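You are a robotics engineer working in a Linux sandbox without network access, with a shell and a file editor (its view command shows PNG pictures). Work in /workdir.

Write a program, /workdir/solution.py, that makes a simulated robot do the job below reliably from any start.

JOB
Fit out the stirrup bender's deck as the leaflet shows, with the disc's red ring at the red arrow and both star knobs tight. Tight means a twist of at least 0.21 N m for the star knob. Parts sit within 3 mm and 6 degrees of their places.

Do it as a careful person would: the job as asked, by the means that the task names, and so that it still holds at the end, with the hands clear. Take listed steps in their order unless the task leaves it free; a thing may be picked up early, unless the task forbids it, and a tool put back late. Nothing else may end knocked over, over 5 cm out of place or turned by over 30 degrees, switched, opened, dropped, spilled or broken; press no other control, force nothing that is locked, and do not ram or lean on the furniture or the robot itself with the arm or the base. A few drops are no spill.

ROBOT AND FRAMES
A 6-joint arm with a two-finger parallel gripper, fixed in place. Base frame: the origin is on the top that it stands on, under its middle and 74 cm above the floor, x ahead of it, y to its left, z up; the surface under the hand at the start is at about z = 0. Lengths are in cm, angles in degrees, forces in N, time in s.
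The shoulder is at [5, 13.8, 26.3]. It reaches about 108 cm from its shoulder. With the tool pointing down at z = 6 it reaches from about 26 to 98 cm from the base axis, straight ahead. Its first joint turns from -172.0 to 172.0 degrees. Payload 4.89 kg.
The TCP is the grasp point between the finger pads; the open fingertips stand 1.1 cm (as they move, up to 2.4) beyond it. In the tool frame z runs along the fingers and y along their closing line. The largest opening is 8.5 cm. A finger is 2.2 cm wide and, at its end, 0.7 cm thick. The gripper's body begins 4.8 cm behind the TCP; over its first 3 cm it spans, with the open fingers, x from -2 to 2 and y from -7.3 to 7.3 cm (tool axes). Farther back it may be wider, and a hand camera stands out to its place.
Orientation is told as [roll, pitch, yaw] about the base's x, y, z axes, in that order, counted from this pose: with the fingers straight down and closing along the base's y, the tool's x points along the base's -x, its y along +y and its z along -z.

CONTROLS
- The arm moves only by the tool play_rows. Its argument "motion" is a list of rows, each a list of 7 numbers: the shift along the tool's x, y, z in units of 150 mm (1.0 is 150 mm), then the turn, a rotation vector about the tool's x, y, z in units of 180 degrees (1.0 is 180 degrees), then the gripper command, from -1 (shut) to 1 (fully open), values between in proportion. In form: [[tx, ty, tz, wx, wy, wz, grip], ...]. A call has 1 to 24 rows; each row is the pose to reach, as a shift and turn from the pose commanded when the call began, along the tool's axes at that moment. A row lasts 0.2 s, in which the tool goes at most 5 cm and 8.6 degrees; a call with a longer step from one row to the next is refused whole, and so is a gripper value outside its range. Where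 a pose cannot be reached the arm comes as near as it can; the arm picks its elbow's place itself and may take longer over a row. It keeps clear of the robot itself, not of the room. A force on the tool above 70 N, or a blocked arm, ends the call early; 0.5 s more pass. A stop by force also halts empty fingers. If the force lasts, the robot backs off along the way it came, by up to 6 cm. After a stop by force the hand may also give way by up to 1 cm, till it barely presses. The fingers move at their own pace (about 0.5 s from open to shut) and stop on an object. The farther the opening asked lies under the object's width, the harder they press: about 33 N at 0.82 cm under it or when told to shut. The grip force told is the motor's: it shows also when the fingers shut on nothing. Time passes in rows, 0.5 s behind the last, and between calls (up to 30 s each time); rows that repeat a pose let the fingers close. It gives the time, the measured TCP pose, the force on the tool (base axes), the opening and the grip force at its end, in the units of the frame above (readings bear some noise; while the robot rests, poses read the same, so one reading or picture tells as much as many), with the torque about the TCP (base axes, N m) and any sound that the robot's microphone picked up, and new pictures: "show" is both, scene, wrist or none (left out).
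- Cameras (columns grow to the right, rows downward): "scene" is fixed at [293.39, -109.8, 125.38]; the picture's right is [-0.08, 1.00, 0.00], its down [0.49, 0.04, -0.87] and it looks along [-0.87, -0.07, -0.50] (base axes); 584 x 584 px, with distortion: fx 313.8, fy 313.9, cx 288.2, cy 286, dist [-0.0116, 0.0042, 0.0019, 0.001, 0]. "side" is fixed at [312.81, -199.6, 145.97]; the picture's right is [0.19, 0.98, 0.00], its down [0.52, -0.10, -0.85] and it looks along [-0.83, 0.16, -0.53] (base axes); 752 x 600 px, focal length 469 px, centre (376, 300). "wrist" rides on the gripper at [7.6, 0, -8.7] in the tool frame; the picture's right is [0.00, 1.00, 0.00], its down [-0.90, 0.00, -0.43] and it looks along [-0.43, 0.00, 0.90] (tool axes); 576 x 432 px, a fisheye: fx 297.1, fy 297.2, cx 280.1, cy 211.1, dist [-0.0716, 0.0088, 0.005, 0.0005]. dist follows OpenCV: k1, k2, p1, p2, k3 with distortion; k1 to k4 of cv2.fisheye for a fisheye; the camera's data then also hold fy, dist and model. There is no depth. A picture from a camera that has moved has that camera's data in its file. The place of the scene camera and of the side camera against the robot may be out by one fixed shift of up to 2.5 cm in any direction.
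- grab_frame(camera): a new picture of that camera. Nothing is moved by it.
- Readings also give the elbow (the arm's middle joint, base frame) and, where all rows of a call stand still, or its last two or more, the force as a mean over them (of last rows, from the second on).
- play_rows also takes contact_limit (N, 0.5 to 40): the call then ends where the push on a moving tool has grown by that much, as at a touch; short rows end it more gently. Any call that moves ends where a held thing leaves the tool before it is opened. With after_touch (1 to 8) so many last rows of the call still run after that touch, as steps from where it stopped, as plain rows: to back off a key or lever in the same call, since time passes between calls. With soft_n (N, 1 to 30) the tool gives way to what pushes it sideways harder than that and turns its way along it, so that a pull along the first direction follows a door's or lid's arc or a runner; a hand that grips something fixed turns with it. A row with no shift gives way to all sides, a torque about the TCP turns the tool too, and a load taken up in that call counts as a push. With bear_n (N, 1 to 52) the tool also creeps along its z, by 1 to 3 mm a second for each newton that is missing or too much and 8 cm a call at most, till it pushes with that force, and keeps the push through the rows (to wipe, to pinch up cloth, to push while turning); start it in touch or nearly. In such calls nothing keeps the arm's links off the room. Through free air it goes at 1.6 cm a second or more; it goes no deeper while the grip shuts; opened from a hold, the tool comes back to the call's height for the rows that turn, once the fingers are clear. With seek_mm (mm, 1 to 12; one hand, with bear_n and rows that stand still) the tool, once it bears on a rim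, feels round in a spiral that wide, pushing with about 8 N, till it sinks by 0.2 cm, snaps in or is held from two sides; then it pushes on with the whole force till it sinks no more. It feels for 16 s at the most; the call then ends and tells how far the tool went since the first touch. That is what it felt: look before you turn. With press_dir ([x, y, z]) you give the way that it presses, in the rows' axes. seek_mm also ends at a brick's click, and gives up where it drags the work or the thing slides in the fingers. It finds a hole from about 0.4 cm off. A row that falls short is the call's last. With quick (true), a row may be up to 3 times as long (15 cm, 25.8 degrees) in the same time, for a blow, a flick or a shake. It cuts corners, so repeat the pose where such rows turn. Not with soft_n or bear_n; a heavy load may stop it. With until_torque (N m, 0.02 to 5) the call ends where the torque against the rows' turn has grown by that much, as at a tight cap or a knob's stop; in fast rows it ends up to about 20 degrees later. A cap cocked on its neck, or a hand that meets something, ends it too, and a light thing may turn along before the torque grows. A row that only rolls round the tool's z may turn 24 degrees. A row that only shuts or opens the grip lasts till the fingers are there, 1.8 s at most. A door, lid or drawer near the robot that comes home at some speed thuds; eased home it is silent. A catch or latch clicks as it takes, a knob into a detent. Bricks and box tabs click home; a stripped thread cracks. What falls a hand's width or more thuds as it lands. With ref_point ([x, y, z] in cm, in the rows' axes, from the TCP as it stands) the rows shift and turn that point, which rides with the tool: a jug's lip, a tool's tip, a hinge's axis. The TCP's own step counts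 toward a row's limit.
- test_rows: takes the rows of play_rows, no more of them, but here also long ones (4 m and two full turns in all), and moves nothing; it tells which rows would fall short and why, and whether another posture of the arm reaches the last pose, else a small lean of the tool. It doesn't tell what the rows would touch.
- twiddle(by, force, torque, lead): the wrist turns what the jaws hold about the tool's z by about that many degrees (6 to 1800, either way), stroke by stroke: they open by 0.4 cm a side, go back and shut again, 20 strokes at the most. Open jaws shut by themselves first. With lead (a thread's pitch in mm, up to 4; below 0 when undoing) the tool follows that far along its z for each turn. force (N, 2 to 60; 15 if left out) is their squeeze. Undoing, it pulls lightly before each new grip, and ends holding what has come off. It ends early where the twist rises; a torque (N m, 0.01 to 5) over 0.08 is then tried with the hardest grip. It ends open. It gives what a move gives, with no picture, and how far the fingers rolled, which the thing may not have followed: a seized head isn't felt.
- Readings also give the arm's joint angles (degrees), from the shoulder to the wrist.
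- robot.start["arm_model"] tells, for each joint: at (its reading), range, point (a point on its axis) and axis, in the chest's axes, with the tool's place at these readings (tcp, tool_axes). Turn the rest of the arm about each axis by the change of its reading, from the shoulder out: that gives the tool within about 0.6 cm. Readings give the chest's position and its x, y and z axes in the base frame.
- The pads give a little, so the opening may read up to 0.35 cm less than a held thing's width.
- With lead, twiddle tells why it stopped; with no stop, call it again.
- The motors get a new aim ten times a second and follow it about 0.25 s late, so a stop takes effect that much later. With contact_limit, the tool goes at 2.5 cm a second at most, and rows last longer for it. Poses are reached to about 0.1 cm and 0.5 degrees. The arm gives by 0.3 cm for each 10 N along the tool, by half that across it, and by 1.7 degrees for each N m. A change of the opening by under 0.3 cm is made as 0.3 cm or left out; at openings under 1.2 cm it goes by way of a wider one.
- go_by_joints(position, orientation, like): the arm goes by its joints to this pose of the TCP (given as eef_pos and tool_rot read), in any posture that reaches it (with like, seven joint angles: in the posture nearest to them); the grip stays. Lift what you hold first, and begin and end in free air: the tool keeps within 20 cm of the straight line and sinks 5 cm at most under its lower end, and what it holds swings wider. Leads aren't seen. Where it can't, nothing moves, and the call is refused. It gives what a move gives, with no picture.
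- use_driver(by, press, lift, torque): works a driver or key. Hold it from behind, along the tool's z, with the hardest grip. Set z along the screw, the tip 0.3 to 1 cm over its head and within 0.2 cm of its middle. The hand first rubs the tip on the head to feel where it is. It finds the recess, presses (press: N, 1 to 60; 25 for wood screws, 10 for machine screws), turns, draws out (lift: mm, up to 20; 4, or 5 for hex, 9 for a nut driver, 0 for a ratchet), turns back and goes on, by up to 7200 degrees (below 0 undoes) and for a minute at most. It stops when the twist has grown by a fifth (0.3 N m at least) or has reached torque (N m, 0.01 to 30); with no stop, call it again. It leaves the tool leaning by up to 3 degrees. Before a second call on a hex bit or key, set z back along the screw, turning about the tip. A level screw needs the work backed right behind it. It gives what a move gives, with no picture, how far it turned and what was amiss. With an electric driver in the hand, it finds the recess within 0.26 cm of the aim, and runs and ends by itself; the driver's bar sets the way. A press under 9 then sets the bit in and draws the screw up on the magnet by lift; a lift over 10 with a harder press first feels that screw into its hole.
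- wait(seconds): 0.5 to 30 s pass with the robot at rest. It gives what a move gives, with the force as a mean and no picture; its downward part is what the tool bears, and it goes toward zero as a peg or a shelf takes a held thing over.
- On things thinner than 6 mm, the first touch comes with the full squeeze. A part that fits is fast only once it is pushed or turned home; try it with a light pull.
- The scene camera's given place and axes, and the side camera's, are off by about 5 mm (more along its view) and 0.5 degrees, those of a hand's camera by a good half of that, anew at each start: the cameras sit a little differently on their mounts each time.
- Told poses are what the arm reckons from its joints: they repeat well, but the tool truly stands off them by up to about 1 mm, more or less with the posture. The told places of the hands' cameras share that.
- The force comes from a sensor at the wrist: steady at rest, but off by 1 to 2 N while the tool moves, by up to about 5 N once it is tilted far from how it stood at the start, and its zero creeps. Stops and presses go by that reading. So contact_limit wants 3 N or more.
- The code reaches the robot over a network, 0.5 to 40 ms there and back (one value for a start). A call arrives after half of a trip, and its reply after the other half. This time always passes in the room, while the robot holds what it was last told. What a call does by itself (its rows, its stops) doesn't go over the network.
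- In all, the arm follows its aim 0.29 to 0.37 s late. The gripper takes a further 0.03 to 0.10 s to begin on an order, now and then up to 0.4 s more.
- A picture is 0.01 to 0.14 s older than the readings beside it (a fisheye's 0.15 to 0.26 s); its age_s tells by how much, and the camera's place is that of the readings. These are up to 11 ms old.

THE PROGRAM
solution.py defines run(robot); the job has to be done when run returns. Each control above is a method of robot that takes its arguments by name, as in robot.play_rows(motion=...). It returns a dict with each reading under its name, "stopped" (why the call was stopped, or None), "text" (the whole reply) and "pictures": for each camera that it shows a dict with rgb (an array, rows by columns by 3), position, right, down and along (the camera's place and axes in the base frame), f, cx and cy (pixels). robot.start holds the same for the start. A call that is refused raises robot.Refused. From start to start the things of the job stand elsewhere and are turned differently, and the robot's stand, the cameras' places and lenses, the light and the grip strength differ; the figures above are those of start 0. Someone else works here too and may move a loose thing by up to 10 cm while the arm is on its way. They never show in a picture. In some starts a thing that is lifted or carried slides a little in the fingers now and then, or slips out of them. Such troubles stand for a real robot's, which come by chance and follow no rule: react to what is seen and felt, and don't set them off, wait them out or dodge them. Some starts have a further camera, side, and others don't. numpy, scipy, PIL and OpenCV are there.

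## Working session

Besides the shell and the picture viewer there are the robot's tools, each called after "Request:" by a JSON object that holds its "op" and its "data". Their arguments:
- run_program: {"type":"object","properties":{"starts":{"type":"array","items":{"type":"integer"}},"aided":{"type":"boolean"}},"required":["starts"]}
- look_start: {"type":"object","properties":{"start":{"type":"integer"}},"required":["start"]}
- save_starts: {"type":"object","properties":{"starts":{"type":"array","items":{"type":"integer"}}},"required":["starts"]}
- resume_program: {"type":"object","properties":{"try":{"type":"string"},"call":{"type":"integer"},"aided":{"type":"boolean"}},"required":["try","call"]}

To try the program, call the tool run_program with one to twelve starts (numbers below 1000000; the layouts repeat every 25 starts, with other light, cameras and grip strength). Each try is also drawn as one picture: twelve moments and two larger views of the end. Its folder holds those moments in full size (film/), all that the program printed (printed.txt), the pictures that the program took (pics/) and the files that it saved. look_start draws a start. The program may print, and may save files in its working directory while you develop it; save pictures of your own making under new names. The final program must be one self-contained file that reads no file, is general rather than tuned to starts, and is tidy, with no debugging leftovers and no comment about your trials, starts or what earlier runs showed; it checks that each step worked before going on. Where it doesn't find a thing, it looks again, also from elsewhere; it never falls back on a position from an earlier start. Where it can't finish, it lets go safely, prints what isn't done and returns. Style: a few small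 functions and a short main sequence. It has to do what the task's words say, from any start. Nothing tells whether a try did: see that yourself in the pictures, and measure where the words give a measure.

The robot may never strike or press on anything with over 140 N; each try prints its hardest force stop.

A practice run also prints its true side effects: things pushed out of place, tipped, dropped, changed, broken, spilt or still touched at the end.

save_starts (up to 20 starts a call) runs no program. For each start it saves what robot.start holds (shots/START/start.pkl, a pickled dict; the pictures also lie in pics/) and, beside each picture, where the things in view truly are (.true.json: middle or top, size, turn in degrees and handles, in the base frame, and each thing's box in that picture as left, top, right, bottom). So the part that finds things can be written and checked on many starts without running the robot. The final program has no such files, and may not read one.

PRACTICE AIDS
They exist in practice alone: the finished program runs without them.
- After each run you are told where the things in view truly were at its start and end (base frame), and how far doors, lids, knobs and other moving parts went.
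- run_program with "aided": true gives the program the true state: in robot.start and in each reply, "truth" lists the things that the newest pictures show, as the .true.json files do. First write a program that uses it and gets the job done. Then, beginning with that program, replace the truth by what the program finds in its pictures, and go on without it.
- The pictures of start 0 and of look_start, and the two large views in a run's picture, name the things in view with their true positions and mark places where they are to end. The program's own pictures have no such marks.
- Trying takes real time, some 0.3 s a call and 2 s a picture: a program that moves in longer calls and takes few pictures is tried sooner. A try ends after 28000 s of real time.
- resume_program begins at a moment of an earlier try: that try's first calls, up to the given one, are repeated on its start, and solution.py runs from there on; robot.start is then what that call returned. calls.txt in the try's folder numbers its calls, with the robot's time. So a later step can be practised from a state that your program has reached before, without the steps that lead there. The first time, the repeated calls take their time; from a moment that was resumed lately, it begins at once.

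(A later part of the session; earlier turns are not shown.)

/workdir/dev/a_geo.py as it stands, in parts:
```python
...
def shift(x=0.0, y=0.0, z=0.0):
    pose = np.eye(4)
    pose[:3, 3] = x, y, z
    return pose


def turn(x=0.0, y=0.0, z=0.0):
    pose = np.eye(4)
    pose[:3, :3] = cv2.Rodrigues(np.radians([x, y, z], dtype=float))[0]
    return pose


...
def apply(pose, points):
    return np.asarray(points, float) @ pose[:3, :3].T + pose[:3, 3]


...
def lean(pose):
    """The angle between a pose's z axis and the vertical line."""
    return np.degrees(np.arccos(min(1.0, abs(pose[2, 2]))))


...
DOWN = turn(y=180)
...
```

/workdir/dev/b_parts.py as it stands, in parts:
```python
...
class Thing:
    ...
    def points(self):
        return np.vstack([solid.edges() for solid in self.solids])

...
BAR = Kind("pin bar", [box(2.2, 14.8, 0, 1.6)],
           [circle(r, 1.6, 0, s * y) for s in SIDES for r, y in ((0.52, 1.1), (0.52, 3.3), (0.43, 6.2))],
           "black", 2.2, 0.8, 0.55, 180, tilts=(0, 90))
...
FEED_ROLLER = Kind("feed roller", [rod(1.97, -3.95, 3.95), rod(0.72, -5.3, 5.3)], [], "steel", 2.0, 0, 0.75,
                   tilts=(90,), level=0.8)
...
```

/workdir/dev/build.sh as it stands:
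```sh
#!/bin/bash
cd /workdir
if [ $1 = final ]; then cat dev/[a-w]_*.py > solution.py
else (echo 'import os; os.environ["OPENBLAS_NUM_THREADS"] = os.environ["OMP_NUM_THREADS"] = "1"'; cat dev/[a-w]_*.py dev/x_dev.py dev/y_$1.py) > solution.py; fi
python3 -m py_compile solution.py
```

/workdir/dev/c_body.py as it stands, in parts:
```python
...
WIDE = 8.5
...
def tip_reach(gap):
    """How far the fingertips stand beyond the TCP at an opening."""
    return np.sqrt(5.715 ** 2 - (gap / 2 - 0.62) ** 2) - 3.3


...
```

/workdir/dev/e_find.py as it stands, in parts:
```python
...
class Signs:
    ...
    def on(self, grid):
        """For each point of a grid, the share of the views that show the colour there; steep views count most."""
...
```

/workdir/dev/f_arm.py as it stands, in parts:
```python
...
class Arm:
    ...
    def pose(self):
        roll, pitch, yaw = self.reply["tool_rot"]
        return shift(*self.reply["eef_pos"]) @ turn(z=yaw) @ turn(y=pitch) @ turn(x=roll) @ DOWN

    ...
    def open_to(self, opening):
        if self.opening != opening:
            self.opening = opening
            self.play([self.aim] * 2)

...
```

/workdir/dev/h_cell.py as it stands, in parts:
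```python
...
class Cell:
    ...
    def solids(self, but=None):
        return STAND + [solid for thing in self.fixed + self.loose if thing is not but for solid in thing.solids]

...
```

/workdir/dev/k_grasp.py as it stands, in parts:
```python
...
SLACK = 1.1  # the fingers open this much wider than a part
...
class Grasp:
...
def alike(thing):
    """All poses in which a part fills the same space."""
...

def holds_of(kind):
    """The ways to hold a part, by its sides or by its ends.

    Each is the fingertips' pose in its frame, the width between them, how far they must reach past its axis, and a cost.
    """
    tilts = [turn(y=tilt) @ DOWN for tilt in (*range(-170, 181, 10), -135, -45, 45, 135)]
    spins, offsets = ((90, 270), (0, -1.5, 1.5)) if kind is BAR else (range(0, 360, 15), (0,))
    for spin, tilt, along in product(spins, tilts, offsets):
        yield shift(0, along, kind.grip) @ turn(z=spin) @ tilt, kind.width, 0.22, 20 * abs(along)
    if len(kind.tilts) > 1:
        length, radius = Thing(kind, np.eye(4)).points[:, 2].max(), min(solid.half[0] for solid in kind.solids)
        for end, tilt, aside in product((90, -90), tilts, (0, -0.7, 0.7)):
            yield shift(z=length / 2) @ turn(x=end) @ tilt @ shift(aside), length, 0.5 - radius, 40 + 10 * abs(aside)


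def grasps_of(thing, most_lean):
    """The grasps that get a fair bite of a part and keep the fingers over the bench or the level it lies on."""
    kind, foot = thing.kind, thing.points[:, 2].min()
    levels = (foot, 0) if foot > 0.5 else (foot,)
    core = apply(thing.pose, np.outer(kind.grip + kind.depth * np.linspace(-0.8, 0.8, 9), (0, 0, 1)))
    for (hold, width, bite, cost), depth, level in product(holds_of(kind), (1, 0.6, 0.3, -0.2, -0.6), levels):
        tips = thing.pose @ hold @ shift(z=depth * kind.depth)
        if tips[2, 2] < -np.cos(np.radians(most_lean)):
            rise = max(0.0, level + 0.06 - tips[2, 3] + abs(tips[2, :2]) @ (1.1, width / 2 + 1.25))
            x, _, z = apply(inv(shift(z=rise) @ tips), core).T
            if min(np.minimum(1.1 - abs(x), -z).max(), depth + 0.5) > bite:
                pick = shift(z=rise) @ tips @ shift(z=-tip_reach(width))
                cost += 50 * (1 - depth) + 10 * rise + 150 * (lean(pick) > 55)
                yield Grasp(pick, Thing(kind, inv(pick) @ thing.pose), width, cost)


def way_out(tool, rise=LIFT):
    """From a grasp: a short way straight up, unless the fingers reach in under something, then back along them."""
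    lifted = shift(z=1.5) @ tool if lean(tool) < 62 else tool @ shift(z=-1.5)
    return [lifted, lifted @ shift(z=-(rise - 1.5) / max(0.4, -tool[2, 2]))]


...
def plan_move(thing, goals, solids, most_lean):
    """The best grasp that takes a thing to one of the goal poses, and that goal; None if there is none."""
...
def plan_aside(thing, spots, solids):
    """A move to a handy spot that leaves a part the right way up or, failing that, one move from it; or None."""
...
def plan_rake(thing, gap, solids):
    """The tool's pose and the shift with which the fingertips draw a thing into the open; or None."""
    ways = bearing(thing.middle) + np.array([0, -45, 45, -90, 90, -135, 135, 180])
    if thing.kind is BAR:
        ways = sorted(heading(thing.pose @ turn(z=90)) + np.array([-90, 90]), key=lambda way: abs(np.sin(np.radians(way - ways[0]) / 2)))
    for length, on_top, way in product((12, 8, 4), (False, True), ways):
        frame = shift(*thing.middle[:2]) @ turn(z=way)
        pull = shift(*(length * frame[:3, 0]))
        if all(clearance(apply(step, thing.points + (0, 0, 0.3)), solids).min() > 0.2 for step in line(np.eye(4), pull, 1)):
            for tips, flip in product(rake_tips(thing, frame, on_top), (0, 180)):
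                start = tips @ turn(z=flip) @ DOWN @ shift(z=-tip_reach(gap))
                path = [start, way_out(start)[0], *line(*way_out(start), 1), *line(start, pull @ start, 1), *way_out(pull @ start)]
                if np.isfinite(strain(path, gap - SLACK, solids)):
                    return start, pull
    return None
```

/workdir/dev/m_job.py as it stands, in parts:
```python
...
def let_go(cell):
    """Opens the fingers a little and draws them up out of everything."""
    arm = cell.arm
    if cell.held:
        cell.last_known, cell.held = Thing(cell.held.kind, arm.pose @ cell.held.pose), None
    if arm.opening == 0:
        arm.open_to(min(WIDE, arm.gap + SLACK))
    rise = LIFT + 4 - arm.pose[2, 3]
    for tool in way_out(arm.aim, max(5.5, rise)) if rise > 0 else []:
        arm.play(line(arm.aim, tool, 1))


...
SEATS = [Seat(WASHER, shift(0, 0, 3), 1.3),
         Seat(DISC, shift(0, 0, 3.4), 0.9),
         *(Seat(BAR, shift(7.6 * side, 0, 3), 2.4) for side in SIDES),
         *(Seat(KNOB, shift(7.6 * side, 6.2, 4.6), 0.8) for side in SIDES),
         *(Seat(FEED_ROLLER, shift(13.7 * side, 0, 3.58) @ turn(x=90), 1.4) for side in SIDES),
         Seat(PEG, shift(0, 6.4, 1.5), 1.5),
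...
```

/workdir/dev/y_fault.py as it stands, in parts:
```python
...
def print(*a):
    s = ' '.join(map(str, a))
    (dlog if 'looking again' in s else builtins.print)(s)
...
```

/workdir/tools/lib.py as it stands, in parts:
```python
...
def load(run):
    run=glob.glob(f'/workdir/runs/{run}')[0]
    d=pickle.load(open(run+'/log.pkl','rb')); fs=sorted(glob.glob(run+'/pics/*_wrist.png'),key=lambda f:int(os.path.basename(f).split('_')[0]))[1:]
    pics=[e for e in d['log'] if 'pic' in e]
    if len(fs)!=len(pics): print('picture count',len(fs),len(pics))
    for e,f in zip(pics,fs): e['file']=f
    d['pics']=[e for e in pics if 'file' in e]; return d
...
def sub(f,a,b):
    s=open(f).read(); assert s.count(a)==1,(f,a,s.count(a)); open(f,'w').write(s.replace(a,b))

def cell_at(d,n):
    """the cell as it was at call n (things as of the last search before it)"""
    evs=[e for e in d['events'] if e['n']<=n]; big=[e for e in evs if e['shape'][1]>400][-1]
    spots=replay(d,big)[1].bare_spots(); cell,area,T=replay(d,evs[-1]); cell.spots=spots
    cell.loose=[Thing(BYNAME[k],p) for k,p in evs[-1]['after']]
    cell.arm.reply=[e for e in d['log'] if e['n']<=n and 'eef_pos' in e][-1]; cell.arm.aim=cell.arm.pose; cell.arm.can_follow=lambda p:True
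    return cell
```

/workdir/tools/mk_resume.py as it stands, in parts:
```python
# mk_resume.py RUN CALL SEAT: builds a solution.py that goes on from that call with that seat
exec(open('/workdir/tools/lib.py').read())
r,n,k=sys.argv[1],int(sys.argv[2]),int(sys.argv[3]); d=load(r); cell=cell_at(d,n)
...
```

```bash
cd /workdir; python3 - <<'E'
exec(open('/workdir/tools/lib.py').read())
s=open('dev/k_grasp.py').read(); a=s.index('def holds_of'); b=s.index('def way_out')
s=s[:a]+'''def holds_of(kind):
    """The ways to hold a part, by its sides or by its ends.

    Each is a point on its axis, the fingertips' pose against that point, the width between them, how far
    they must reach past the point, and a cost.
    """
    tilts = [turn(y=tilt) @ DOWN for tilt in (*range(-170, 181, 10), -135, -45, 45, 135)]
    offsets = np.outer((0, -1.5, 1.5, -3, 3), (0, kind is BAR, kind is FEED_ROLLER))
    for offset, spin, tilt in product(np.unique(offsets, axis=0), (90, 270) if kind is BAR else range(0, 360, 15), tilts):
        yield offset + (0, 0, kind.grip), turn(z=spin) @ tilt, kind.width, 0.22, 14 * offset @ offset
    length, radius = Thing(kind, np.eye(4)).points[:, 2].max(), min(solid.half[0] for solid in kind.solids)
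    for end, tilt, aside in product((90, -90), tilts, (0, -0.7, 0.7)):
        tips, cost = turn(x=end) @ tilt @ shift(aside), 40 + 10 * abs(aside)
        if kind is FEED_ROLLER:  # by its shoulders, short of the axle
            yield (0, 0, 0), tips @ shift(z=-0.45 - kind.depth), 8.2, -0.5, cost
        elif len(kind.tilts) > 1:
            yield (0, 0, length / 2), tips, length, 0.5 - radius, cost


def grasps_of(thing, most_lean):
    """The grasps that get a fair bite of a part and keep the fingers over the bench or the level it lies on."""
    kind, foot = thing.kind, thing.points[:, 2].min()
    levels = (foot, 0) if foot > 0.5 else (foot,)
    core = np.outer(kind.depth * np.linspace(-0.8, 0.8, 9), (0, 0, 1))
    for (point, hold, width, bite, cost), depth, level in product(holds_of(kind), (1, 0.6, 0.3, -0.2, -0.6), levels):
        tips = thing.pose @ shift(*point) @ hold @ shift(z=depth * kind.depth)
        if tips[2, 2] < -np.cos(np.radians(most_lean)):
            rise = max(0.0, level + 0.06 - tips[2, 3] + abs(tips[2, :2]) @ (1.1, width / 2 + 1.25))
            x, _, z = apply(inv(shift(z=rise) @ tips) @ thing.pose, core + point).T
            if min(np.minimum(1.1 - abs(x), -z).max(), depth + 0.5) > bite:
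                pick = shift(z=rise) @ tips @ shift(z=-tip_reach(width))
                cost += 50 * (1 - depth) + 10 * rise + 150 * (lean(pick) > 55)
                yield Grasp(pick, Thing(kind, inv(pick) @ thing.pose), width, cost)


'''+s[b:]
open('dev/k_grasp.py','w').write(s)
sub('dev/k_grasp.py',"product((12, 8, 4), (False, True), ways)","product((12, 8, 4, 2), (False, True), ways)")
sub('dev/f_arm.py',"""        if self.opening != opening:
            self.opening = opening
""","""        if self.opening != min(opening, WIDE):
            self.opening = min(opening, WIDE)
""")
sub('dev/m_job.py',"arm.open_to(min(WIDE, arm.gap + SLACK))","arm.open_to(arm.gap + SLACK)")
E
cat tools/mk_resume.py; cat tools/t_plan.py; python3 - <<'E'
exec(open('/workdir/tools/lib.py').read())
d=load('016_start27'); c=cell_at(d,369); t=[t for t in c.loose if t.kind is FEED_ROLLER][0]; c.loose.remove(t)
t0=time.time(); m=plan_move(t,alike(Thing(FEED_ROLLER,c.deck.pose@SEATS[7].pose)),c.solids(),25); print(m and (m[0].width,m[0].cost,lean(m[0].pick),m[0].held.middle),time.time()-t0)
m=plan_aside(t,c.spots,c.solids()); print(m and (m[0].width,m[0].cost,lean(m[0].pick),m[0].held.middle),time.time()-t0)
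E
```

```text
# mk_resume.py RUN CALL SEAT: builds a solution.py that goes on from that call with that seat
exec(open('/workdir/tools/lib.py').read())
r,n,k=sys.argv[1],int(sys.argv[2]),int(sys.argv[3]); d=load(r); cell=cell_at(d,n)
pack=lambda T:[(t.kind.name,t.pose) for t in T]
fixed=[t for t in cell.fixed if not t.kind.width]+[Thing(s.kind,d['deck']@s.pose) for s in SEATS[:k]]
keep=[s.kind for s in SEATS[k:]]
st=dict(deck=d['deck'],mount=d['mount'],fixed=pack(fixed),loose=pack([t for t in cell.loose if t.kind in keep or not t.kind.width]),spots=np.array(cell.spots),k=k)
os.system('dev/build.sh main')
open('solution.py','a').write(f'''
ST = pickle.loads({pickle.dumps(st)!r})
def _run(robot):
    N = {{k.name: k for k in list(globals().values()) if isinstance(k, Kind)}}
    cell = Cell(robot); cell.deck = Thing(DECK, ST['deck']); cell.mount = ST['mount']; cell.spots = list(ST['spots']); cell.arm.opening = cell.arm.gap
    cell.fixed, cell.loose = ([Thing(N[n], p) for n, p in ST[a]] for a in ('fixed', 'loose'))
    cell.screens += [t for t in cell.fixed if t.kind is LEAFLET][0].solids
    for seat in SEATS[ST['k']:]: fill(cell, seat)
    print(unseated(cell))
''')
exec(open('/workdir/tools/lib.py').read())
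def layout(s):
    if 'start' in s:
        d=load(s); return d['deck'],true_things([e for e in d['log'] if e['n']<=(d.get('survey') or 1e9)])
    T=[t for f in glob.glob(f'/workdir/shots/{s}/pics/*.true.json') for t in json.load(open(f))['things']]
    things=true_things([dict(truth=T)]); H=[t for t in things if t.kind is HOLDER]
    if not H: return None,things
    H=H[0]
    D=shift(*H.pose[:2,3])@turn(z=round(heading(H.pose)/45)*45)@shift(-27,-3)
    return D,things
if __name__=='__main__':
  for s in sys.argv[1:]:
    D,things=layout(s); t0=time.time()
    if D is None: print(s,'no holder',len(things)); continue
    L=([t for t in things if t.kind is LEAFLET]+[Thing(LEAFLET,D@shift(2,24))])[0]
    fixed=[Thing(DECK,D),Thing(BOUNDS,D),Thing(FITTINGS,D),L,Thing(LEAFLET_PROP,L.pose)]; loose=[t for t in things if t is not L]; n=len(loose)
    sol=lambda but=None:STAND+[x for t in fixed+loose if t is not but for x in t.solids]
    g=plan_grid(D,45,25,0,2).reshape(-1,3); spots=g[clearance(g,sol())>5]; o=[]
    class C: pass
    C.loose=loose
    for seat in SEATS:
        seated=Thing(seat.kind,D@seat.pose)
        for k in range(5):
            b=next_part(C,seated); b=b if b and b.kind is not seat.kind else None; c=[t for t in loose if t.kind is seat.kind]
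            if not c: break
            th=b or c[-1]
            mv=not b and plan_move(th,alike(seated),sol(th),2 if seat.kind is KNOB else 25)
            if mv:
                if lean(mv[0].pick)>1 or mv[0].cost>1: o.append(f'{th.kind.name} l{lean(mv[0].pick):.0f} c{mv[0].cost:.0f}')
                loose.remove(th); fixed.append(seated); break
            mv=plan_aside(th,spots,sol(th)); loose.remove(th)
            if not mv:
                rk=plan_rake(th,1.5,sol())
                if not rk: o.append(f'FAIL {th.kind.name} {th.middle}'); break
                o.append(f'rake {th.kind.name} l{lean(rk[0]):.0f} z{rk[0][2,3]:.1f} {norm(rk[1][:3,3]):.0f}'); loose.append(Thing(th.kind,rk[1]@th.pose)); continue
            o.append(f'aside {th.kind.name} l{lean(mv[0].pick):.0f}>{apply(inv(D),mv[1][:3,3])[:2].round()}'); loose.append(Thing(th.kind,mv[1]))
    print(s,n,f't{time.time()-t0:.0f}',' | '.join(o),flush=True)
None 2.9448657035827637
(8.2, np.float64(47.0), np.float64(0.0006412004924378117), array([0.7 , 0.  , 1.68])) 4.277924537658691
```

```bash
cd /workdir; sed -i "s/for seat in SEATS\[ST\['k'\]:\]/for seat in SEATS[ST['k']:ST['k'] + 1]/" tools/mk_resume.py; python3 tools/mk_resume.py 016_start27 366 7; grep -n "^36[56]" runs/016_start27/calls.txt | cut -c1-100
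```

```text
365:365 897.0 s play_rows
366:366 897.9 s play_rows
```

Request:
{"op": "resume_program", "data": {"try": "016_start27", "call": 366, "aided": true}}

```text
start 27: the program ran to its end; ended at 993 s after 60 calls; force stops 0; side effects: none; picture: runs/022_start27/film.png
truly, at the start (base frame, cm): thrust washer middle [28.2, 35.3, 1.4], turned -17.0 degrees; bending disc middle [35.3, 16.2, 2.5], turned 135.0 degrees; centre sleeve middle [46.6, 45.3, 1.3], turned 153.0 degrees; angle stop peg middle [70.2, 48.4, 2.2], turned -73.0 degrees; small pin bar middle [14.2, 28.4, 0.8], turned -33.0 degrees; collar pin middle [65.4, 44.4, 2.4], turned -54.0 degrees; pin roller middle [53.2, 42.6, 1.3], turned -106.0 degrees; feed roller middle [79.5, 37.4, 1.8], turned 73.0 degrees; small pin bar middle [21.0, 46.7, 0.8], turned 120.0 degrees; pin roller middle [69.8, 28.2, 1.3], turned 25.0 degrees; feed roller middle [81.0, 42.1, 1.8], turned 73.0 degrees; star knob middle [94.2, 41.5, 1.1], turned -11.0 degrees
truly, at the end (base frame, cm): bending disc middle [54.0, 27.5, 5.9], turned -2.0 degrees; centre sleeve middle [46.6, 45.3, 1.3], turned 153.0 degrees; angle stop peg middle [70.2, 48.4, 2.2], turned -73.0 degrees; small pin bar middle [61.6, 27.4, 3.8], turned 0.0 degrees; collar pin middle [65.4, 44.4, 2.4], turned -54.0 degrees; pin roller middle [53.2, 42.6, 1.3], turned -106.0 degrees; feed roller middle [67.7, 27.6, 3.6], turned 0.0 degrees; small pin bar middle [46.4, 27.6, 3.8], turned 180.0 degrees; collar pin middle [93.7, 20.4, 2.4], turned 39.0 degrees; pin roller middle [58.0, 4.5, 1.3], turned 46.0 degrees; feed roller middle [40.3, 27.6, 3.6], turned 180.0 degrees; star knob middle [61.6, 33.7, 5.7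], turned -22.0 degrees; star knob middle [46.4, 33.7, 5.7], turned 142.0 degrees; pin holder middle [81.4, 29.0, 0.8], turned 12.0 degrees; roller rest middle [80.2, 39.8, 1.0], turned -17.0 degrees; washer rest middle [28.2, 35.3, 0.6], turned -17.0 degrees
[]
68s 60 calls
VERDICT [('stop peg', 21.78), ('centre sleeve', 19.85), ('collar pin', 23.44), ('collar pin', 27.93), ('pin roller', 19.01), ('pin roller', 20.18)] 0.11
```

```bash
cd /workdir; grep -v plan_move runs/022_start27/dev.txt | cut -c1-150 | head -8; dev/build.sh main
```

```text
[4] locate feed roller@[22.47 3.66 0.98]t90 -> feed roller@[22.44 3.65 0.98]t90 true-est [0.06 0.04 0.02] tilt 169 2s
[4] plan_aside feed roller@[22.44 3.65 0.98]t90 -> grasp(l0 w8.2 c47) 1s
[15] check_hold -> feed roller@[22.51 3.67 9.03]t90 true-est [-0. 0.03 -0.03] tilt 169 1s
[15] pick_up feed roller@[22.44 3.65 0.98]t90 grasp(l0 w8.2 c47) -> 13s
[18] check_hold -> feed roller@[ 16.02 -18.97 8.05]t90 true-est [-0.01 -0.03 -0.05] tilt 169 1s
[21] lower -> feed roller@[ 16. -19. 1.01]t90 10s
[27] locate feed roller@[ 16. -19. 0.99]t90 -> feed roller@[ 15.99 -18.99 0.99]t90 true-est [ 0.02 -0.01 0.02] tilt 169 2s
[39] check_hold -> feed roller@[ 15.96 -18.93 9.04]t90 true-est [ 0.05 0.03 -0.03] tilt 168 1s
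```

Request:
{"op": "run_program", "data": {"starts": [35,166,141,143,181,100,110,188,105,180,115,135], "aided": true}}

```text
start 35: the program ran to its end; ended at 1105 s after 501 calls; force stops 0; side effects: none; picture: runs/023_start35/film.png
truly, at the start (base frame, cm): thrust washer middle [28.6, 34.3, 1.4], turned 17.0 degrees; bending disc middle [47.9, 9.1, 2.5], turned -7.0 degrees; centre sleeve middle [26.4, 27.0, 1.3], turned -179.0 degrees; small pin bar middle [14.8, 39.9, 0.8], turned 79.0 degrees; collar pin middle [61.8, 13.8, 2.4], turned 89.0 degrees; pin roller middle [37.5, 28.5, 1.3], turned -104.0 degrees; feed roller middle [79.0, 39.7, 1.8], turned 65.0 degrees; small pin bar middle [39.2, 40.0, 0.8], turned 178.0 degrees; pin roller middle [66.6, 43.4, 1.3], turned 90.0 degrees; feed roller middle [81.1, 44.3, 1.8], turned 65.0 degrees; bending deck leaflet middle [53.1, 61.0, 13.3], turned 3.0 degrees; washer rest middle [28.6, 34.3, 0.6], turned 17.0 degrees
truly, at the end (base frame, cm): bending disc middle [54.0, 27.5, 5.9], turned 0.0 degrees; centre sleeve middle [54.0, 27.5, 6.1], turned 167.0 degrees; angle stop peg middle [54.0, 33.9, 3.7], turned -134.0 degrees; small pin bar middle [46.5, 27.5, 3.8], turned 180.0 degrees; collar pin middle [54.0, 24.1, 5.9], turned 179.0 degrees; pin roller middle [54.1, 24.1, 6.1], turned -60.0 degrees; feed roller middle [67.7, 27.5, 3.6], turned -180.0 degrees; small pin bar middle [61.6, 27.5, 3.8], turned -180.0 degrees; collar pin middle [46.4, 24.2, 5.9], turned 20.0 degrees; pin roller middle [46.5, 24.2, 6.1], turned 104.0 degrees; feed roller middle [40.3, 27.5, 3.6], turned 180.0 degrees; star knob middle [61.6, 33.7, 5.7], turned 77.0 degrees; star knob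 middle [46.4, 33.7, 5.7], turned 18.0 degrees; pin holder middle [81.0, 30.5, 0.8], turned 0.0 degrees; roller rest middle [80.0, 42.0, 1.0], turned -25.0 degrees; washer rest middle [28.6, 34.3, 0.6], turned 17.0 degrees
The deck is fitted out and both knobs are tight.
1028s 501 calls
VERDICT ok 0.14

start 166: the program ran to its end; ended at 1117 s after 475 calls; force stops 0; side effects: none; picture: runs/023_start166/film.png
truly, at the start (base frame, cm): thrust washer middle [26.3, 28.4, 1.4], turned -35.0 degrees; bending disc middle [38.1, 12.2, 2.5], turned 55.0 degrees; centre sleeve middle [5.9, 39.0, 1.3], turned 53.0 degrees; small pin bar middle [15.5, 27.6, 0.8], turned -36.0 degrees; collar pin middle [45.6, 40.7, 2.4], turned -80.0 degrees; pin roller middle [93.7, 20.3, 1.3], turned -29.0 degrees; feed roller middle [79.1, 39.5, 1.8], turned 98.0 degrees; small pin bar middle [24.4, 53.0, 0.8], turned 60.0 degrees; feed roller middle [78.4, 44.5, 1.8], turned 98.0 degrees; star knob middle [80.5, 2.0, 1.1], turned 36.0 degrees; star knob middle [87.3, 13.2, 1.1], turned 89.0 degrees
truly, at the end (base frame, cm): bending disc middle [54.0, 27.5, 5.9], turned 0.0 degrees; centre sleeve middle [54.0, 27.5, 6.1], turned -4.0 degrees; angle stop peg middle [54.0, 33.9, 3.7], turned -21.0 degrees; small pin bar middle [61.6, 27.5, 3.8], turned 0.0 degrees; collar pin middle [46.4, 24.2, 5.9], turned -94.0 degrees; pin roller middle [46.4, 24.2, 6.1], turned 16.0 degrees; feed roller middle [67.7, 27.5, 3.6], turned 180.0 degrees; small pin bar middle [46.4, 27.5, 3.8], turned 180.0 degrees; collar pin middle [54.0, 24.2, 5.9], turned 149.0 degrees; pin roller middle [54.0, 24.2, 6.1], turned -7.0 degrees; feed roller middle [40.3, 27.5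, 3.6], turned -180.0 degrees; star knob middle [61.6, 33.7, 5.7], turned 45.0 degrees; star knob middle [46.4, 33.7, 5.7], turned 117.0 degrees; pin holder middle [81.0, 30.5, 0.8], turned 0.0 degrees; roller rest middle [78.8, 41.9, 1.0], turned 8.0 degrees; washer rest middle [26.3, 28.4, 0.6], turned -35.0 degrees
The deck is fitted out and both knobs are tight.
1040s 475 calls
VERDICT ok 0.12

start 141: the program ran to its end; ended at 1080 s after 475 calls; force stops 0; side effects: none; picture: runs/023_start141/film.png
truly, at the start (base frame, cm): thrust washer middle [26.3, 28.4, 1.4], turned -35.0 degrees; bending disc middle [38.1, 12.2, 2.5], turned 54.0 degrees; small pin bar middle [15.5, 27.6, 0.8], turned -36.0 degrees; collar pin middle [45.6, 40.7, 2.4], turned -80.0 degrees; feed roller middle [79.1, 39.5, 1.8], turned 98.0 degrees; small pin bar middle [24.4, 53.0, 0.8], turned 60.0 degrees; feed roller middle [78.5, 44.5, 1.8], turned 98.0 degrees; star knob middle [80.5, 1.9, 1.1], turned 36.0 degrees
truly, at the end (base frame, cm): bending disc middle [54.0, 27.5, 5.9], turned 0.0 degrees; centre sleeve middle [54.1, 27.5, 6.1], turned -6.0 degrees; angle stop peg middle [54.1, 33.9, 3.7], turned -24.0 degrees; small pin bar middle [61.6, 27.5, 3.8], turned 0.0 degrees; collar pin middle [46.4, 24.2, 5.9], turned -94.0 degrees; pin roller middle [46.4, 24.2, 6.1], turned 16.0 degrees; feed roller middle [40.3, 27.5, 3.6], turned 180.0 degrees; small pin bar middle [46.4, 27.5, 3.8], turned 180.0 degrees; collar pin middle [54.0, 24.2, 5.9], turned 147.0 degrees; pin roller middle [54.0, 24.2, 6.1], turned -5.0 degrees; feed roller middle [67.7, 27.5, 3.6], turned -180.0 degrees; star knob middle [61.6, 33.7, 5.7], turned 46.0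 degrees; star knob middle [46.4, 33.7, 5.7], turned 109.0 degrees; pin holder middle [81.0, 30.5, 0.8], turned 0.0 degrees; roller rest middle [78.8, 42.0, 1.0], turned 8.0 degrees; washer rest middle [26.3, 28.3, 0.6], turned -35.0 degrees
The deck is fitted out and both knobs are tight.
1011s 475 calls
VERDICT ok 0.12

start 143: the program ran to its end; ended at 1051 s after 497 calls; force stops 0; side effects: none; picture: runs/023_start143/film.png
truly, at the start (base frame, cm): thrust washer middle [33.0, 11.8, 1.4], turned -50.0 degrees; bending disc middle [26.3, -15.8, 2.5], turned -116.0 degrees; centre sleeve middle [44.7, 11.8, 1.3], turned 116.0 degrees; angle stop peg middle [51.7, -24.9, 2.2], turned -173.0 degrees; small pin bar middle [10.9, 20.6, 0.8], turned -13.0 degrees; collar pin middle [61.9, -1.6, 2.4], turned 159.0 degrees; pin roller middle [38.0, -17.7, 1.3], turned 23.0 degrees; feed roller middle [67.9, -12.3, 1.8], turned 41.0 degrees; small pin bar middle [27.1, 42.5, 0.8], turned 97.0 degrees; collar pin middle [50.9, -28.8, 2.4], turned -142.0 degrees; pin roller middle [59.1, -6.8, 1.3], turned 31.0 degrees; feed roller middle [71.6, -9.0, 1.8], turned 41.0 degrees; star knob middle [64.3, -35.0, 1.1], turned 57.0 degrees
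truly, at the end (base frame, cm): bending disc middle [43.5, -4.6, 5.9], turned -45.0 degrees; centre sleeve middle [43.5, -4.6, 6.1], turned 75.0 degrees; angle stop peg middle [48.0, 0.0, 3.7], turned -97.0 degrees; small pin bar middle [48.8, -9.9, 3.8], turned -45.0 degrees; collar pin middle [41.2, -6.9, 5.9], turned -141.0 degrees; pin roller middle [41.2, -6.9, 6.1], turned 160.0 degrees; feed roller middle [53.2, -14.3, 3.6], turned 135.0 degrees; small pin bar middle [38.2, 0.8, 3.8], turned 135.0 degrees; collar pin middle [35.8, -1.6, 5.9], turned -127.0 degrees; pin roller middle [35.8, -1.6, 6.1], turned 2.0 degrees; feed roller middle [33.8, 5.1, 3.6], turned 135.0 degrees; star knob middle [42.5, 5.2, 5.7], turned -57.0 degrees; star knob middle [53.2, -5.6, 5.7], turned 63.0 degrees; pin holder middle [64.7, -21.6, 0.8], turned -45.0 degrees; roller rest middle [69.7, -10.7, 1.0], turned -49.0 degrees; washer rest middle [33.0, 11.8, 0.6], turned -50.0 degrees
pin bar: the pin bar is no longer where it was; looking again
The deck is fitted out and both knobs are tight.
986s 497 calls
VERDICT ok 0.12

start 181: the program ran to its end; ended at 470 s after 345 calls; force stops 0; side effects: none; picture: runs/023_start181/film.png
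truly, at the start (base frame, cm): thrust washer middle [21.6, 28.3, 1.4], turned -29.0 degrees; bending disc middle [22.7, 17.4, 2.5], turned 166.0 degrees; centre sleeve middle [27.5, 38.9, 1.3], turned -58.0 degrees; angle stop peg middle [53.2, 11.3, 2.2], turned -83.0 degrees; small pin bar middle [-4.4, 44.1, 0.8], turned -106.0 degrees; collar pin middle [33.8, 15.6, 2.4], turned -142.0 degrees; pin roller middle [51.8, 47.4, 1.3], turned 27.0 degrees; feed roller middle [69.1, 41.8, 1.8], turned 82.0 degrees; small pin bar middle [14.2, 50.7, 0.8], turned 72.0 degrees; feed roller middle [69.8, 46.7, 1.8], turned 82.0 degrees; star knob middle [71.5, 12.5, 1.1], turned 21.0 degrees
truly, at the end (base frame, cm): thrust washer middle [40.0, 28.8, 3.2], turned -60.0 degrees; bending disc middle [22.7, 17.4, 2.5], turned 166.0 degrees; centre sleeve middle [27.5, 38.9, 1.3], turned -58.0 degrees; angle stop peg middle [53.2, 11.3, 2.2], turned -83.0 degrees; small pin bar middle [-4.4, 44.1, 0.8], turned -106.0 degrees; collar pin middle [33.8, 15.6, 2.4], turned -142.0 degrees; pin roller middle [51.8, 47.4, 1.3], turned 27.0 degrees; feed roller middle [69.1, 41.8, 1.8], turned 82.0 degrees; small pin bar middle [14.2, 50.7, 0.8], turned 72.0 degrees; feed roller middle [69.8, 46.7, 1.8], turned 82.0 degrees
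thrust washer: stopped in row 8: the held thing left the tool; the commanded pose is now the measured one; looking again
Stopped: the thrust washer could not be found. Not fitted: thrust washer, bending disc, pin bar, pin bar, star knob, star knob, feed roller, feed roller, stop peg, centre sleeve, collar pin, collar pin, pin roller, pin roller
546s 345 calls
VERDICT [('thrust washer', 4.14), ('bending disc', 23.81), ('pin bar', 32.15), ('pin bar', 44.03), ('star knob', 99.0), ('star knob', 99.0), ('feed roller', 41.39), ('feed roller', 18.32), ('stop peg', 24.55), ('centre sleeve', 20.53), ('collar pin', 13.8), ('collar pin', 9.69), ('pin roller', 24.86), ('pin roller', 28.19)] 0

start 100: the program ran to its end; ended at 1027 s after 445 calls; force stops 0; side effects: none; picture: runs/023_start100/film.png
truly, at the start (base frame, cm): thrust washer middle [31.9, 31.2, 1.4], turned -29.0 degrees; bending disc middle [31.4, 8.8, 2.5], turned 99.0 degrees; centre sleeve middle [57.8, 38.4, 1.3], turned 150.0 degrees; small pin bar middle [18.0, 22.6, 0.8], turned 3.0 degrees; pin roller middle [93.7, 28.6, 1.3], turned -142.0 degrees; feed roller middle [73.1, 33.7, 1.8], turned 67.0 degrees; small pin bar middle [6.4, 46.0, 0.8], turned 4.0 degrees; collar pin middle [52.3, 7.7, 2.4], turned 62.0 degrees; feed roller middle [75.0, 38.3, 1.8], turned 67.0 degrees; star knob middle [86.7, 32.7, 1.1], turned -52.0 degrees; bending deck leaflet middle [45.9, 55.0, 13.3], turned -5.0 degrees; washer rest middle [31.9, 31.2, 0.6], turned -29.0 degrees
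truly, at the end (base frame, cm): bending disc middle [49.0, 22.5, 5.9], turned 0.0 degrees; centre sleeve middle [49.0, 22.5, 6.1], turned 135.0 degrees; angle stop peg middle [49.0, 28.9, 3.7], turned -9.0 degrees; small pin bar middle [56.6, 22.4, 3.8], turned 0.0 degrees; collar pin middle [49.0, 19.2, 5.9], turned -46.0 degrees; pin roller middle [49.0, 19.2, 6.1], turned -69.0 degrees; feed roller middle [35.3, 22.5, 3.6], turned 180.0 degrees; small pin bar middle [41.5, 22.5, 3.8], turned 0.0 degrees; collar pin middle [41.4, 19.2, 5.9], turned 91.0 degrees; pin roller middle [41.4, 19.2, 6.1], turned 14.0 degrees; feed roller middle [62.7, 22.6, 3.6], turned 180.0 degrees; star knob middle [41.4, 28.7, 5.7], turned -52.0 degrees; star knob middle [56.6, 28.7, 5.7], turned -15.0 degrees; pin holder middle [76.0, 25.5, 0.8], turned 0.0 degrees; roller rest middle [74.1, 36.0, 1.0], turned -23.0 degrees; washer rest middle [31.9, 31.2, 0.6], turned -29.0 degrees
The deck is fitted out and both knobs are tight.
979s 445 calls
VERDICT ok 0.18

start 110: the program ran to its end; ended at 1140 s after 499 calls; force stops 0; side effects: none; picture: runs/023_start110/film.png
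truly, at the start (base frame, cm): thrust washer middle [28.6, 34.3, 1.4], turned 17.0 degrees; bending disc middle [47.9, 9.1, 2.5], turned -7.0 degrees; centre sleeve middle [26.4, 27.0, 1.3], turned -179.0 degrees; small pin bar middle [14.8, 39.9, 0.8], turned 79.0 degrees; pin roller middle [37.5, 28.5, 1.3], turned -104.0 degrees; feed roller middle [79.0, 39.7, 1.8], turned 65.0 degrees; small pin bar middle [39.2, 40.0, 0.8], turned 178.0 degrees; pin roller middle [66.6, 43.4, 1.3], turned 90.0 degrees; feed roller middle [81.1, 44.3, 1.8], turned 65.0 degrees; star knob middle [94.2, 41.2, 1.1], turned 99.0 degrees; star knob middle [93.3, 24.2, 1.1], turned 5.0 degrees; washer rest middle [28.6, 34.3, 0.6], turned 17.0 degrees; bending deck leaflet middle [53.1, 61.0, 13.3], turned 3.0 degrees
truly, at the end (base frame, cm): bending disc middle [54.0, 27.5, 5.9], turned 0.0 degrees; centre sleeve middle [54.0, 27.5, 6.1], turned 165.0 degrees; angle stop peg middle [54.0, 33.9, 3.7], turned -134.0 degrees; small pin bar middle [46.4, 27.4, 3.8], turned 180.0 degrees; collar pin middle [46.5, 24.2, 5.9], turned 98.0 degrees; pin roller middle [54.0, 24.2, 6.1], turned -59.0 degrees; feed roller middle [67.7, 27.6, 3.6], turned -180.0 degrees; small pin bar middle [61.6, 27.4, 3.8], turned 180.0 degrees; collar pin middle [54.0, 24.2, 5.9], turned 94.0 degrees; pin roller middle [46.5, 24.2, 6.1], turned 105.0 degrees; feed roller middle [40.3, 27.5, 3.6], turned 180.0 degrees; star knob middle [61.6, 33.7, 5.7], turned 73.0 degrees; star knob middle [46.4, 33.7, 5.7], turned -135.0 degrees; pin holder middle [81.0, 30.5, 0.8], turned 0.0 degrees; roller rest middle [80.0, 42.1, 1.0], turned -25.0 degrees; washer rest middle [28.6, 34.3, 0.6], turned 17.0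 degrees
The deck is fitted out and both knobs are tight.
1080s 499 calls
VERDICT ok 0.15

start 188: the program ran to its end; ended at 1113 s after 526 calls; force stops 0; side effects: none; picture: runs/023_start188/film.png
truly, at the start (base frame, cm): thrust washer middle [52.3, 12.4, 1.4], turned -73.0 degrees; bending disc middle [33.2, -0.6, 2.5], turned 51.0 degrees; centre sleeve middle [61.7, 3.2, 1.3], turned 124.0 degrees; small pin bar middle [31.4, 16.6, 0.8], turned -37.0 degrees; collar pin middle [48.9, -26.7, 2.4], turned -74.0 degrees; pin roller middle [58.9, -53.7, 1.3], turned 178.0 degrees; feed roller middle [75.3, -21.9, 1.8], turned 44.0 degrees; small pin bar middle [12.3, 23.2, 0.8], turned 74.0 degrees; feed roller middle [78.8, -18.4, 1.8], turned 44.0 degrees; star knob middle [91.5, -20.8, 1.1], turned -27.0 degrees; star knob middle [78.9, -46.6, 1.1], turned 54.0 degrees; washer rest middle [52.3, 12.4, 0.6], turned -73.0 degrees; bending deck leaflet middle [73.2, 13.6, 13.3], turned -44.0 degrees
truly, at the end (base frame, cm): bending disc middle [50.6, -11.6, 5.9], turned -45.0 degrees; centre sleeve middle [50.6, -11.7, 6.1], turned 107.0 degrees; angle stop peg middle [55.1, -7.2, 3.7], turned 17.0 degrees; small pin bar middle [55.9, -17.0, 3.8], turned -45.0 degrees; collar pin middle [48.2, -14.0, 5.9], turned 17.0 degrees; pin roller middle [48.2, -14.0, 6.1], turned -92.0 degrees; feed roller middle [60.2, -21.4, 3.6], turned 135.0 degrees; small pin bar middle [45.2, -6.3, 3.8], turned 135.0 degrees; collar pin middle [42.8, -8.6, 5.9], turned -175.0 degrees; pin roller middle [42.8, -8.6, 6.1], turned 25.0 degrees; feed roller middle [41.0, -1.9, 3.6], turned 135.0 degrees; star knob middle [60.3, -12.7,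 5.7], turned -44.0 degrees; star knob middle [49.6, -1.9, 5.7], turned 62.0 degrees; pin holder middle [71.8, -28.6, 0.8], turned -45.0 degrees; roller rest middle [77.0, -20.2, 1.0], turned -46.0 degrees; washer rest middle [52.3, 12.4, 0.6], turned -73.0 degrees
pin bar: the pin bar is no longer where it was; looking again
The deck is fitted out and both knobs are tight.
1046s 526 calls
VERDICT ok 0.16

start 105: the program ran to its end; ended at 1252 s after 577 calls; force stops 1, the hardest at 70 N; side effects: none; picture: runs/023_start105/film.png
truly, at the start (base frame, cm): thrust washer middle [25.8, 22.5, 1.4], turned -29.0 degrees; bending disc middle [23.5, 9.0, 2.5], turned 46.0 degrees; centre sleeve middle [19.3, 24.6, 1.3], turned 4.0 degrees; angle stop peg middle [36.8, 6.4, 2.2], turned 34.0 degrees; small pin bar middle [10.1, 35.5, 0.8], turned -99.0 degrees; collar pin middle [62.4, 7.9, 2.4], turned -29.0 degrees; pin roller middle [81.6, -3.4, 1.3], turned 29.0 degrees; feed roller middle [76.5, 29.5, 1.8], turned 81.0 degrees; small pin bar middle [5.9, 15.4, 0.8], turned -73.0 degrees; collar pin middle [89.1, 33.7, 2.4], turned -121.0 degrees; feed roller middle [77.2, 34.5, 1.8], turned 81.0 degrees; star knob middle [71.8, -1.0, 1.1], turned -23.0 degrees; star knob middle [81.1, 13.2, 1.1], turned 101.0 degrees; bending deck leaflet middle [44.6, 48.9, 13.3], turned -4.0 degrees; washer rest middle [25.8, 22.5, 0.6], turned -29.0 degrees; roller rest middle [76.8, 31.9, 1.0], turned -9.0 degrees
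truly, at the end (base frame, cm): bending disc middle [49.0, 17.5, 5.9], turned 1.0 degrees; centre sleeve middle [49.0, 17.5, 6.1], turned -27.0 degrees; angle stop peg middle [49.0, 23.9, 3.7], turned 128.0 degrees; small pin bar middle [56.6, 17.5, 3.8], turned 0.0 degrees; collar pin middle [41.4, 14.1, 5.9], turned -31.0 degrees; pin roller middle [41.4, 14.1, 6.1], turned 45.0 degrees; feed roller middle [62.7, 17.5, 3.6], turned -180.0 degrees; small pin bar middle [41.4, 17.5, 3.8], turned 0.0 degrees; collar pin middle [49.0, 14.2, 5.9], turned -46.0 degrees; pin roller middle [49.0, 14.2, 6.1], turned 120.0 degrees; feed roller middle [35.3, 17.5, 3.6], turned 180.0 degrees; star knob middle [56.6, 23.7, 5.7], turned -26.0 degrees; star knob middle [41.4, 23.7, 5.7], turned 103.0 degrees; pin holder middle [76.0, 20.5, 0.8], turned 0.0 degrees; roller rest middle [76.8, 31.9, 1.0], turned -9.0 degrees; bending deck leaflet middle [44.6, 48.9, 13.3], turned -4.0 degrees
pin bar: stopped in row 20: the force on the tool changed by as much as was asked; the commanded pose now lies on the row's line, as far along as the tool got; looking again
The deck is fitted out and both knobs are tight.
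1171s 577 calls
VERDICT ok 0.14

start 180: the program ran to its end; ended at 1206 s after 552 calls; force stops 0; side effects: none; picture: runs/023_start180/film.png
truly, at the start (base frame, cm): thrust washer middle [25.8, 22.5, 1.4], turned -29.0 degrees; bending disc middle [23.5, 9.0, 2.5], turned 46.0 degrees; centre sleeve middle [19.3, 24.6, 1.3], turned 4.0 degrees; angle stop peg middle [36.8, 6.4, 2.2], turned 34.0 degrees; small pin bar middle [10.1, 35.5, 0.8], turned -99.0 degrees; collar pin middle [62.4, 7.9, 2.4], turned -29.0 degrees; pin roller middle [81.6, -3.4, 1.3], turned 29.0 degrees; feed roller middle [76.4, 29.5, 1.8], turned 81.0 degrees; small pin bar middle [5.9, 15.4, 0.8], turned -73.0 degrees; pin roller middle [65.6, 13.0, 1.3], turned 41.0 degrees; feed roller middle [77.2, 34.5, 1.8], turned 81.0 degrees; star knob middle [71.8, -1.0, 1.1], turned -23.0 degrees; star knob middle [81.1, 13.2, 1.1], turned 101.0 degrees; pin holder middle [76.0, 20.5, 0.8], turned 0.0 degrees; roller rest middle [76.8, 31.9, 1.0], turned -9.0 degrees
truly, at the end (base frame, cm): bending disc middle [49.0, 17.5, 5.9], turned 0.0 degrees; centre sleeve middle [49.0, 17.5, 6.1], turned -25.0 degrees; angle stop peg middle [49.0, 23.9, 3.7], turned 125.0 degrees; small pin bar middle [56.6, 17.5, 3.8], turned 0.0 degrees; collar pin middle [41.4, 14.2, 5.9], turned -29.0 degrees; pin roller middle [41.5, 14.2, 6.1], turned 44.0 degrees; feed roller middle [62.7, 17.6, 3.6], turned 180.0 degrees; small pin bar middle [41.4, 17.4, 3.8], turned 0.0 degrees; collar pin middle [49.0, 14.2, 5.9], turned -46.0 degrees; pin roller middle [49.0, 14.2, 6.1], turned 119.0 degrees; feed roller middle [35.3, 17.5, 3.6], turned 180.0 degrees; star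 knob middle [56.6, 23.7, 5.7], turned -18.0 degrees; star knob middle [41.4, 23.7, 5.7], turned 103.0 degrees; pin holder middle [76.0, 20.5, 0.8], turned 0.0 degrees; roller rest middle [76.8, 32.0, 1.0], turned -9.0 degrees; bending deck leaflet middle [44.6, 48.9, 13.3], turned -3.0 degrees
The deck is fitted out and both knobs are tight.
1124s 552 calls
VERDICT ok 0.11

start 115: the program ran to its end; ended at 1103 s after 503 calls; force stops 0; side effects: none; picture: runs/023_start115/film.png
truly, at the start (base frame, cm): thrust washer middle [19.3, 37.8, 1.4], turned 20.0 degrees; bending disc middle [23.7, 21.6, 2.5], turned 54.0 degrees; centre sleeve middle [33.9, 41.0, 1.3], turned 40.0 degrees; angle stop peg middle [61.2, 11.6, 2.2], turned 154.0 degrees; small pin bar middle [10.2, 47.6, 0.8], turned 161.0 degrees; collar pin middle [55.8, 46.8, 2.4], turned 122.0 degrees; pin roller middle [53.8, 11.7, 1.3], turned -72.0 degrees; feed roller middle [70.2, 41.1, 1.8], turned 83.0 degrees; small pin bar middle [26.5, 39.0, 0.8], turned 0.0 degrees; pin roller middle [49.2, 44.7, 1.3], turned 137.0 degrees; feed roller middle [70.8, 46.0, 1.8], turned 83.0 degrees; star knob middle [68.8, 8.2, 1.1], turned 171.0 degrees; star knob middle [84.7, 10.6, 1.1], turned 121.0 degrees; pin holder middle [71.0, 30.5, 0.8], turned 0.0 degrees
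truly, at the end (base frame, cm): bending disc middle [44.0, 27.4, 5.9], turned 0.0 degrees; centre sleeve middle [44.0, 27.4, 6.1], turned 2.0 degrees; angle stop peg middle [44.1, 33.9, 3.7], turned -132.0 degrees; small pin bar middle [36.4, 27.5, 3.8], turned 180.0 degrees; collar pin middle [36.4, 24.2, 5.9], turned 107.0 degrees; pin roller middle [44.0, 24.2, 6.1], turned 3.0 degrees; feed roller middle [57.7, 27.5, 3.6], turned 180.0 degrees; small pin bar middle [51.6, 27.5, 3.8], turned 0.0 degrees; collar pin middle [44.0, 24.2, 5.9], turned -10.0 degrees; pin roller middle [36.4, 24.2, 6.1], turned 136.0 degrees; feed roller middle [30.3, 27.5, 3.6], turned -180.0 degrees; star knob middle [51.6, 33.7, 5.7], turned -168.0 degrees; star knob middle [36.4, 33.7, 5.7], turned 135.0 degrees; pin holder middle [71.0, 30.5, 0.8], turned 0.0 degrees; roller rest middle [70.5, 43.5, 1.0], turned -7.0 degrees; washer rest middle [19.4, 37.8, 0.6], turned 20.0 degrees
collar pin: stopped in row 5: the held thing left the tool; the commanded pose is now the measured one; looking again
pin roller: the pin roller is no longer where it was; looking again
The deck is fitted out and both knobs are tight.
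1024s 503 calls
VERDICT ok 0.18

start 135: the program ran to its end; ended at 1256 s after 624 calls; force stops 0; side effects: none; picture: runs/023_start135/film.png
truly, at the start (base frame, cm): thrust washer middle [28.6, 34.3, 1.4], turned 17.0 degrees; bending disc middle [47.9, 9.1, 2.5], turned -7.0 degrees; centre sleeve middle [26.4, 27.0, 1.3], turned -179.0 degrees; small pin bar middle [14.8, 39.9, 0.8], turned 79.0 degrees; collar pin middle [61.8, 13.8, 2.4], turned 89.0 degrees; pin roller middle [37.5, 28.5, 1.3], turned -104.0 degrees; feed roller middle [79.0, 39.7, 1.8], turned 65.0 degrees; small pin bar middle [39.2, 40.0, 0.8], turned 178.0 degrees; collar pin middle [70.8, 9.3, 2.4], turned 4.0 degrees; pin roller middle [66.6, 43.4, 1.3], turned 90.0 degrees; feed roller middle [81.1, 44.3, 1.8], turned 65.0 degrees; star knob middle [94.2, 41.2, 1.1], turned 99.0 degrees; star knob middle [93.3, 24.2, 1.1], turned 5.0 degrees
truly, at the end (base frame, cm): thrust washer middle [54.0, 27.5, 3.2], turned -59.0 degrees; bending disc middle [54.0, 27.5, 5.9], turned 0.0 degrees; centre sleeve middle [54.0, 27.5, 6.1], turned 168.0 degrees; angle stop peg middle [54.0, 33.9, 3.7], turned -134.0 degrees; small pin bar middle [46.4, 27.5, 3.8], turned -180.0 degrees; collar pin middle [46.4, 24.2, 5.9], turned 103.0 degrees; pin roller middle [54.0, 24.2, 6.1], turned -60.0 degrees; feed roller middle [67.7, 27.5, 3.6], turned 180.0 degrees; small pin bar middle [61.7, 27.5, 3.8], turned -180.0 degrees; collar pin middle [54.0, 24.2, 5.9], turned -125.0 degrees; pin roller middle [46.5, 24.2, 6.1], turned 107.0 degrees; feed roller middle [40.3, 27.6, 3.6], turned 180.0 degrees; star knob middle [61.6, 33.7, 5.7], turned 73.0 degrees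; star knob middle [46.4, 33.7, 5.7], turned 21.0 degrees; pin holder middle [81.0, 30.5, 0.8], turned 0.0 degrees; roller rest middle [80.1, 42.0, 1.0], turned -25.0 degrees
pin bar: stopped in row 1: the held thing left the tool; the commanded pose is now the measured one; looking again
feed roller: stopped in row 1: the held thing left the tool; the commanded pose is now the measured one; looking again
collar pin: stopped in row 7: the held thing left the tool; the commanded pose is now the measured one; looking again
The deck is fitted out and both knobs are tight.
1171s 624 calls
VERDICT ok 0.11
```

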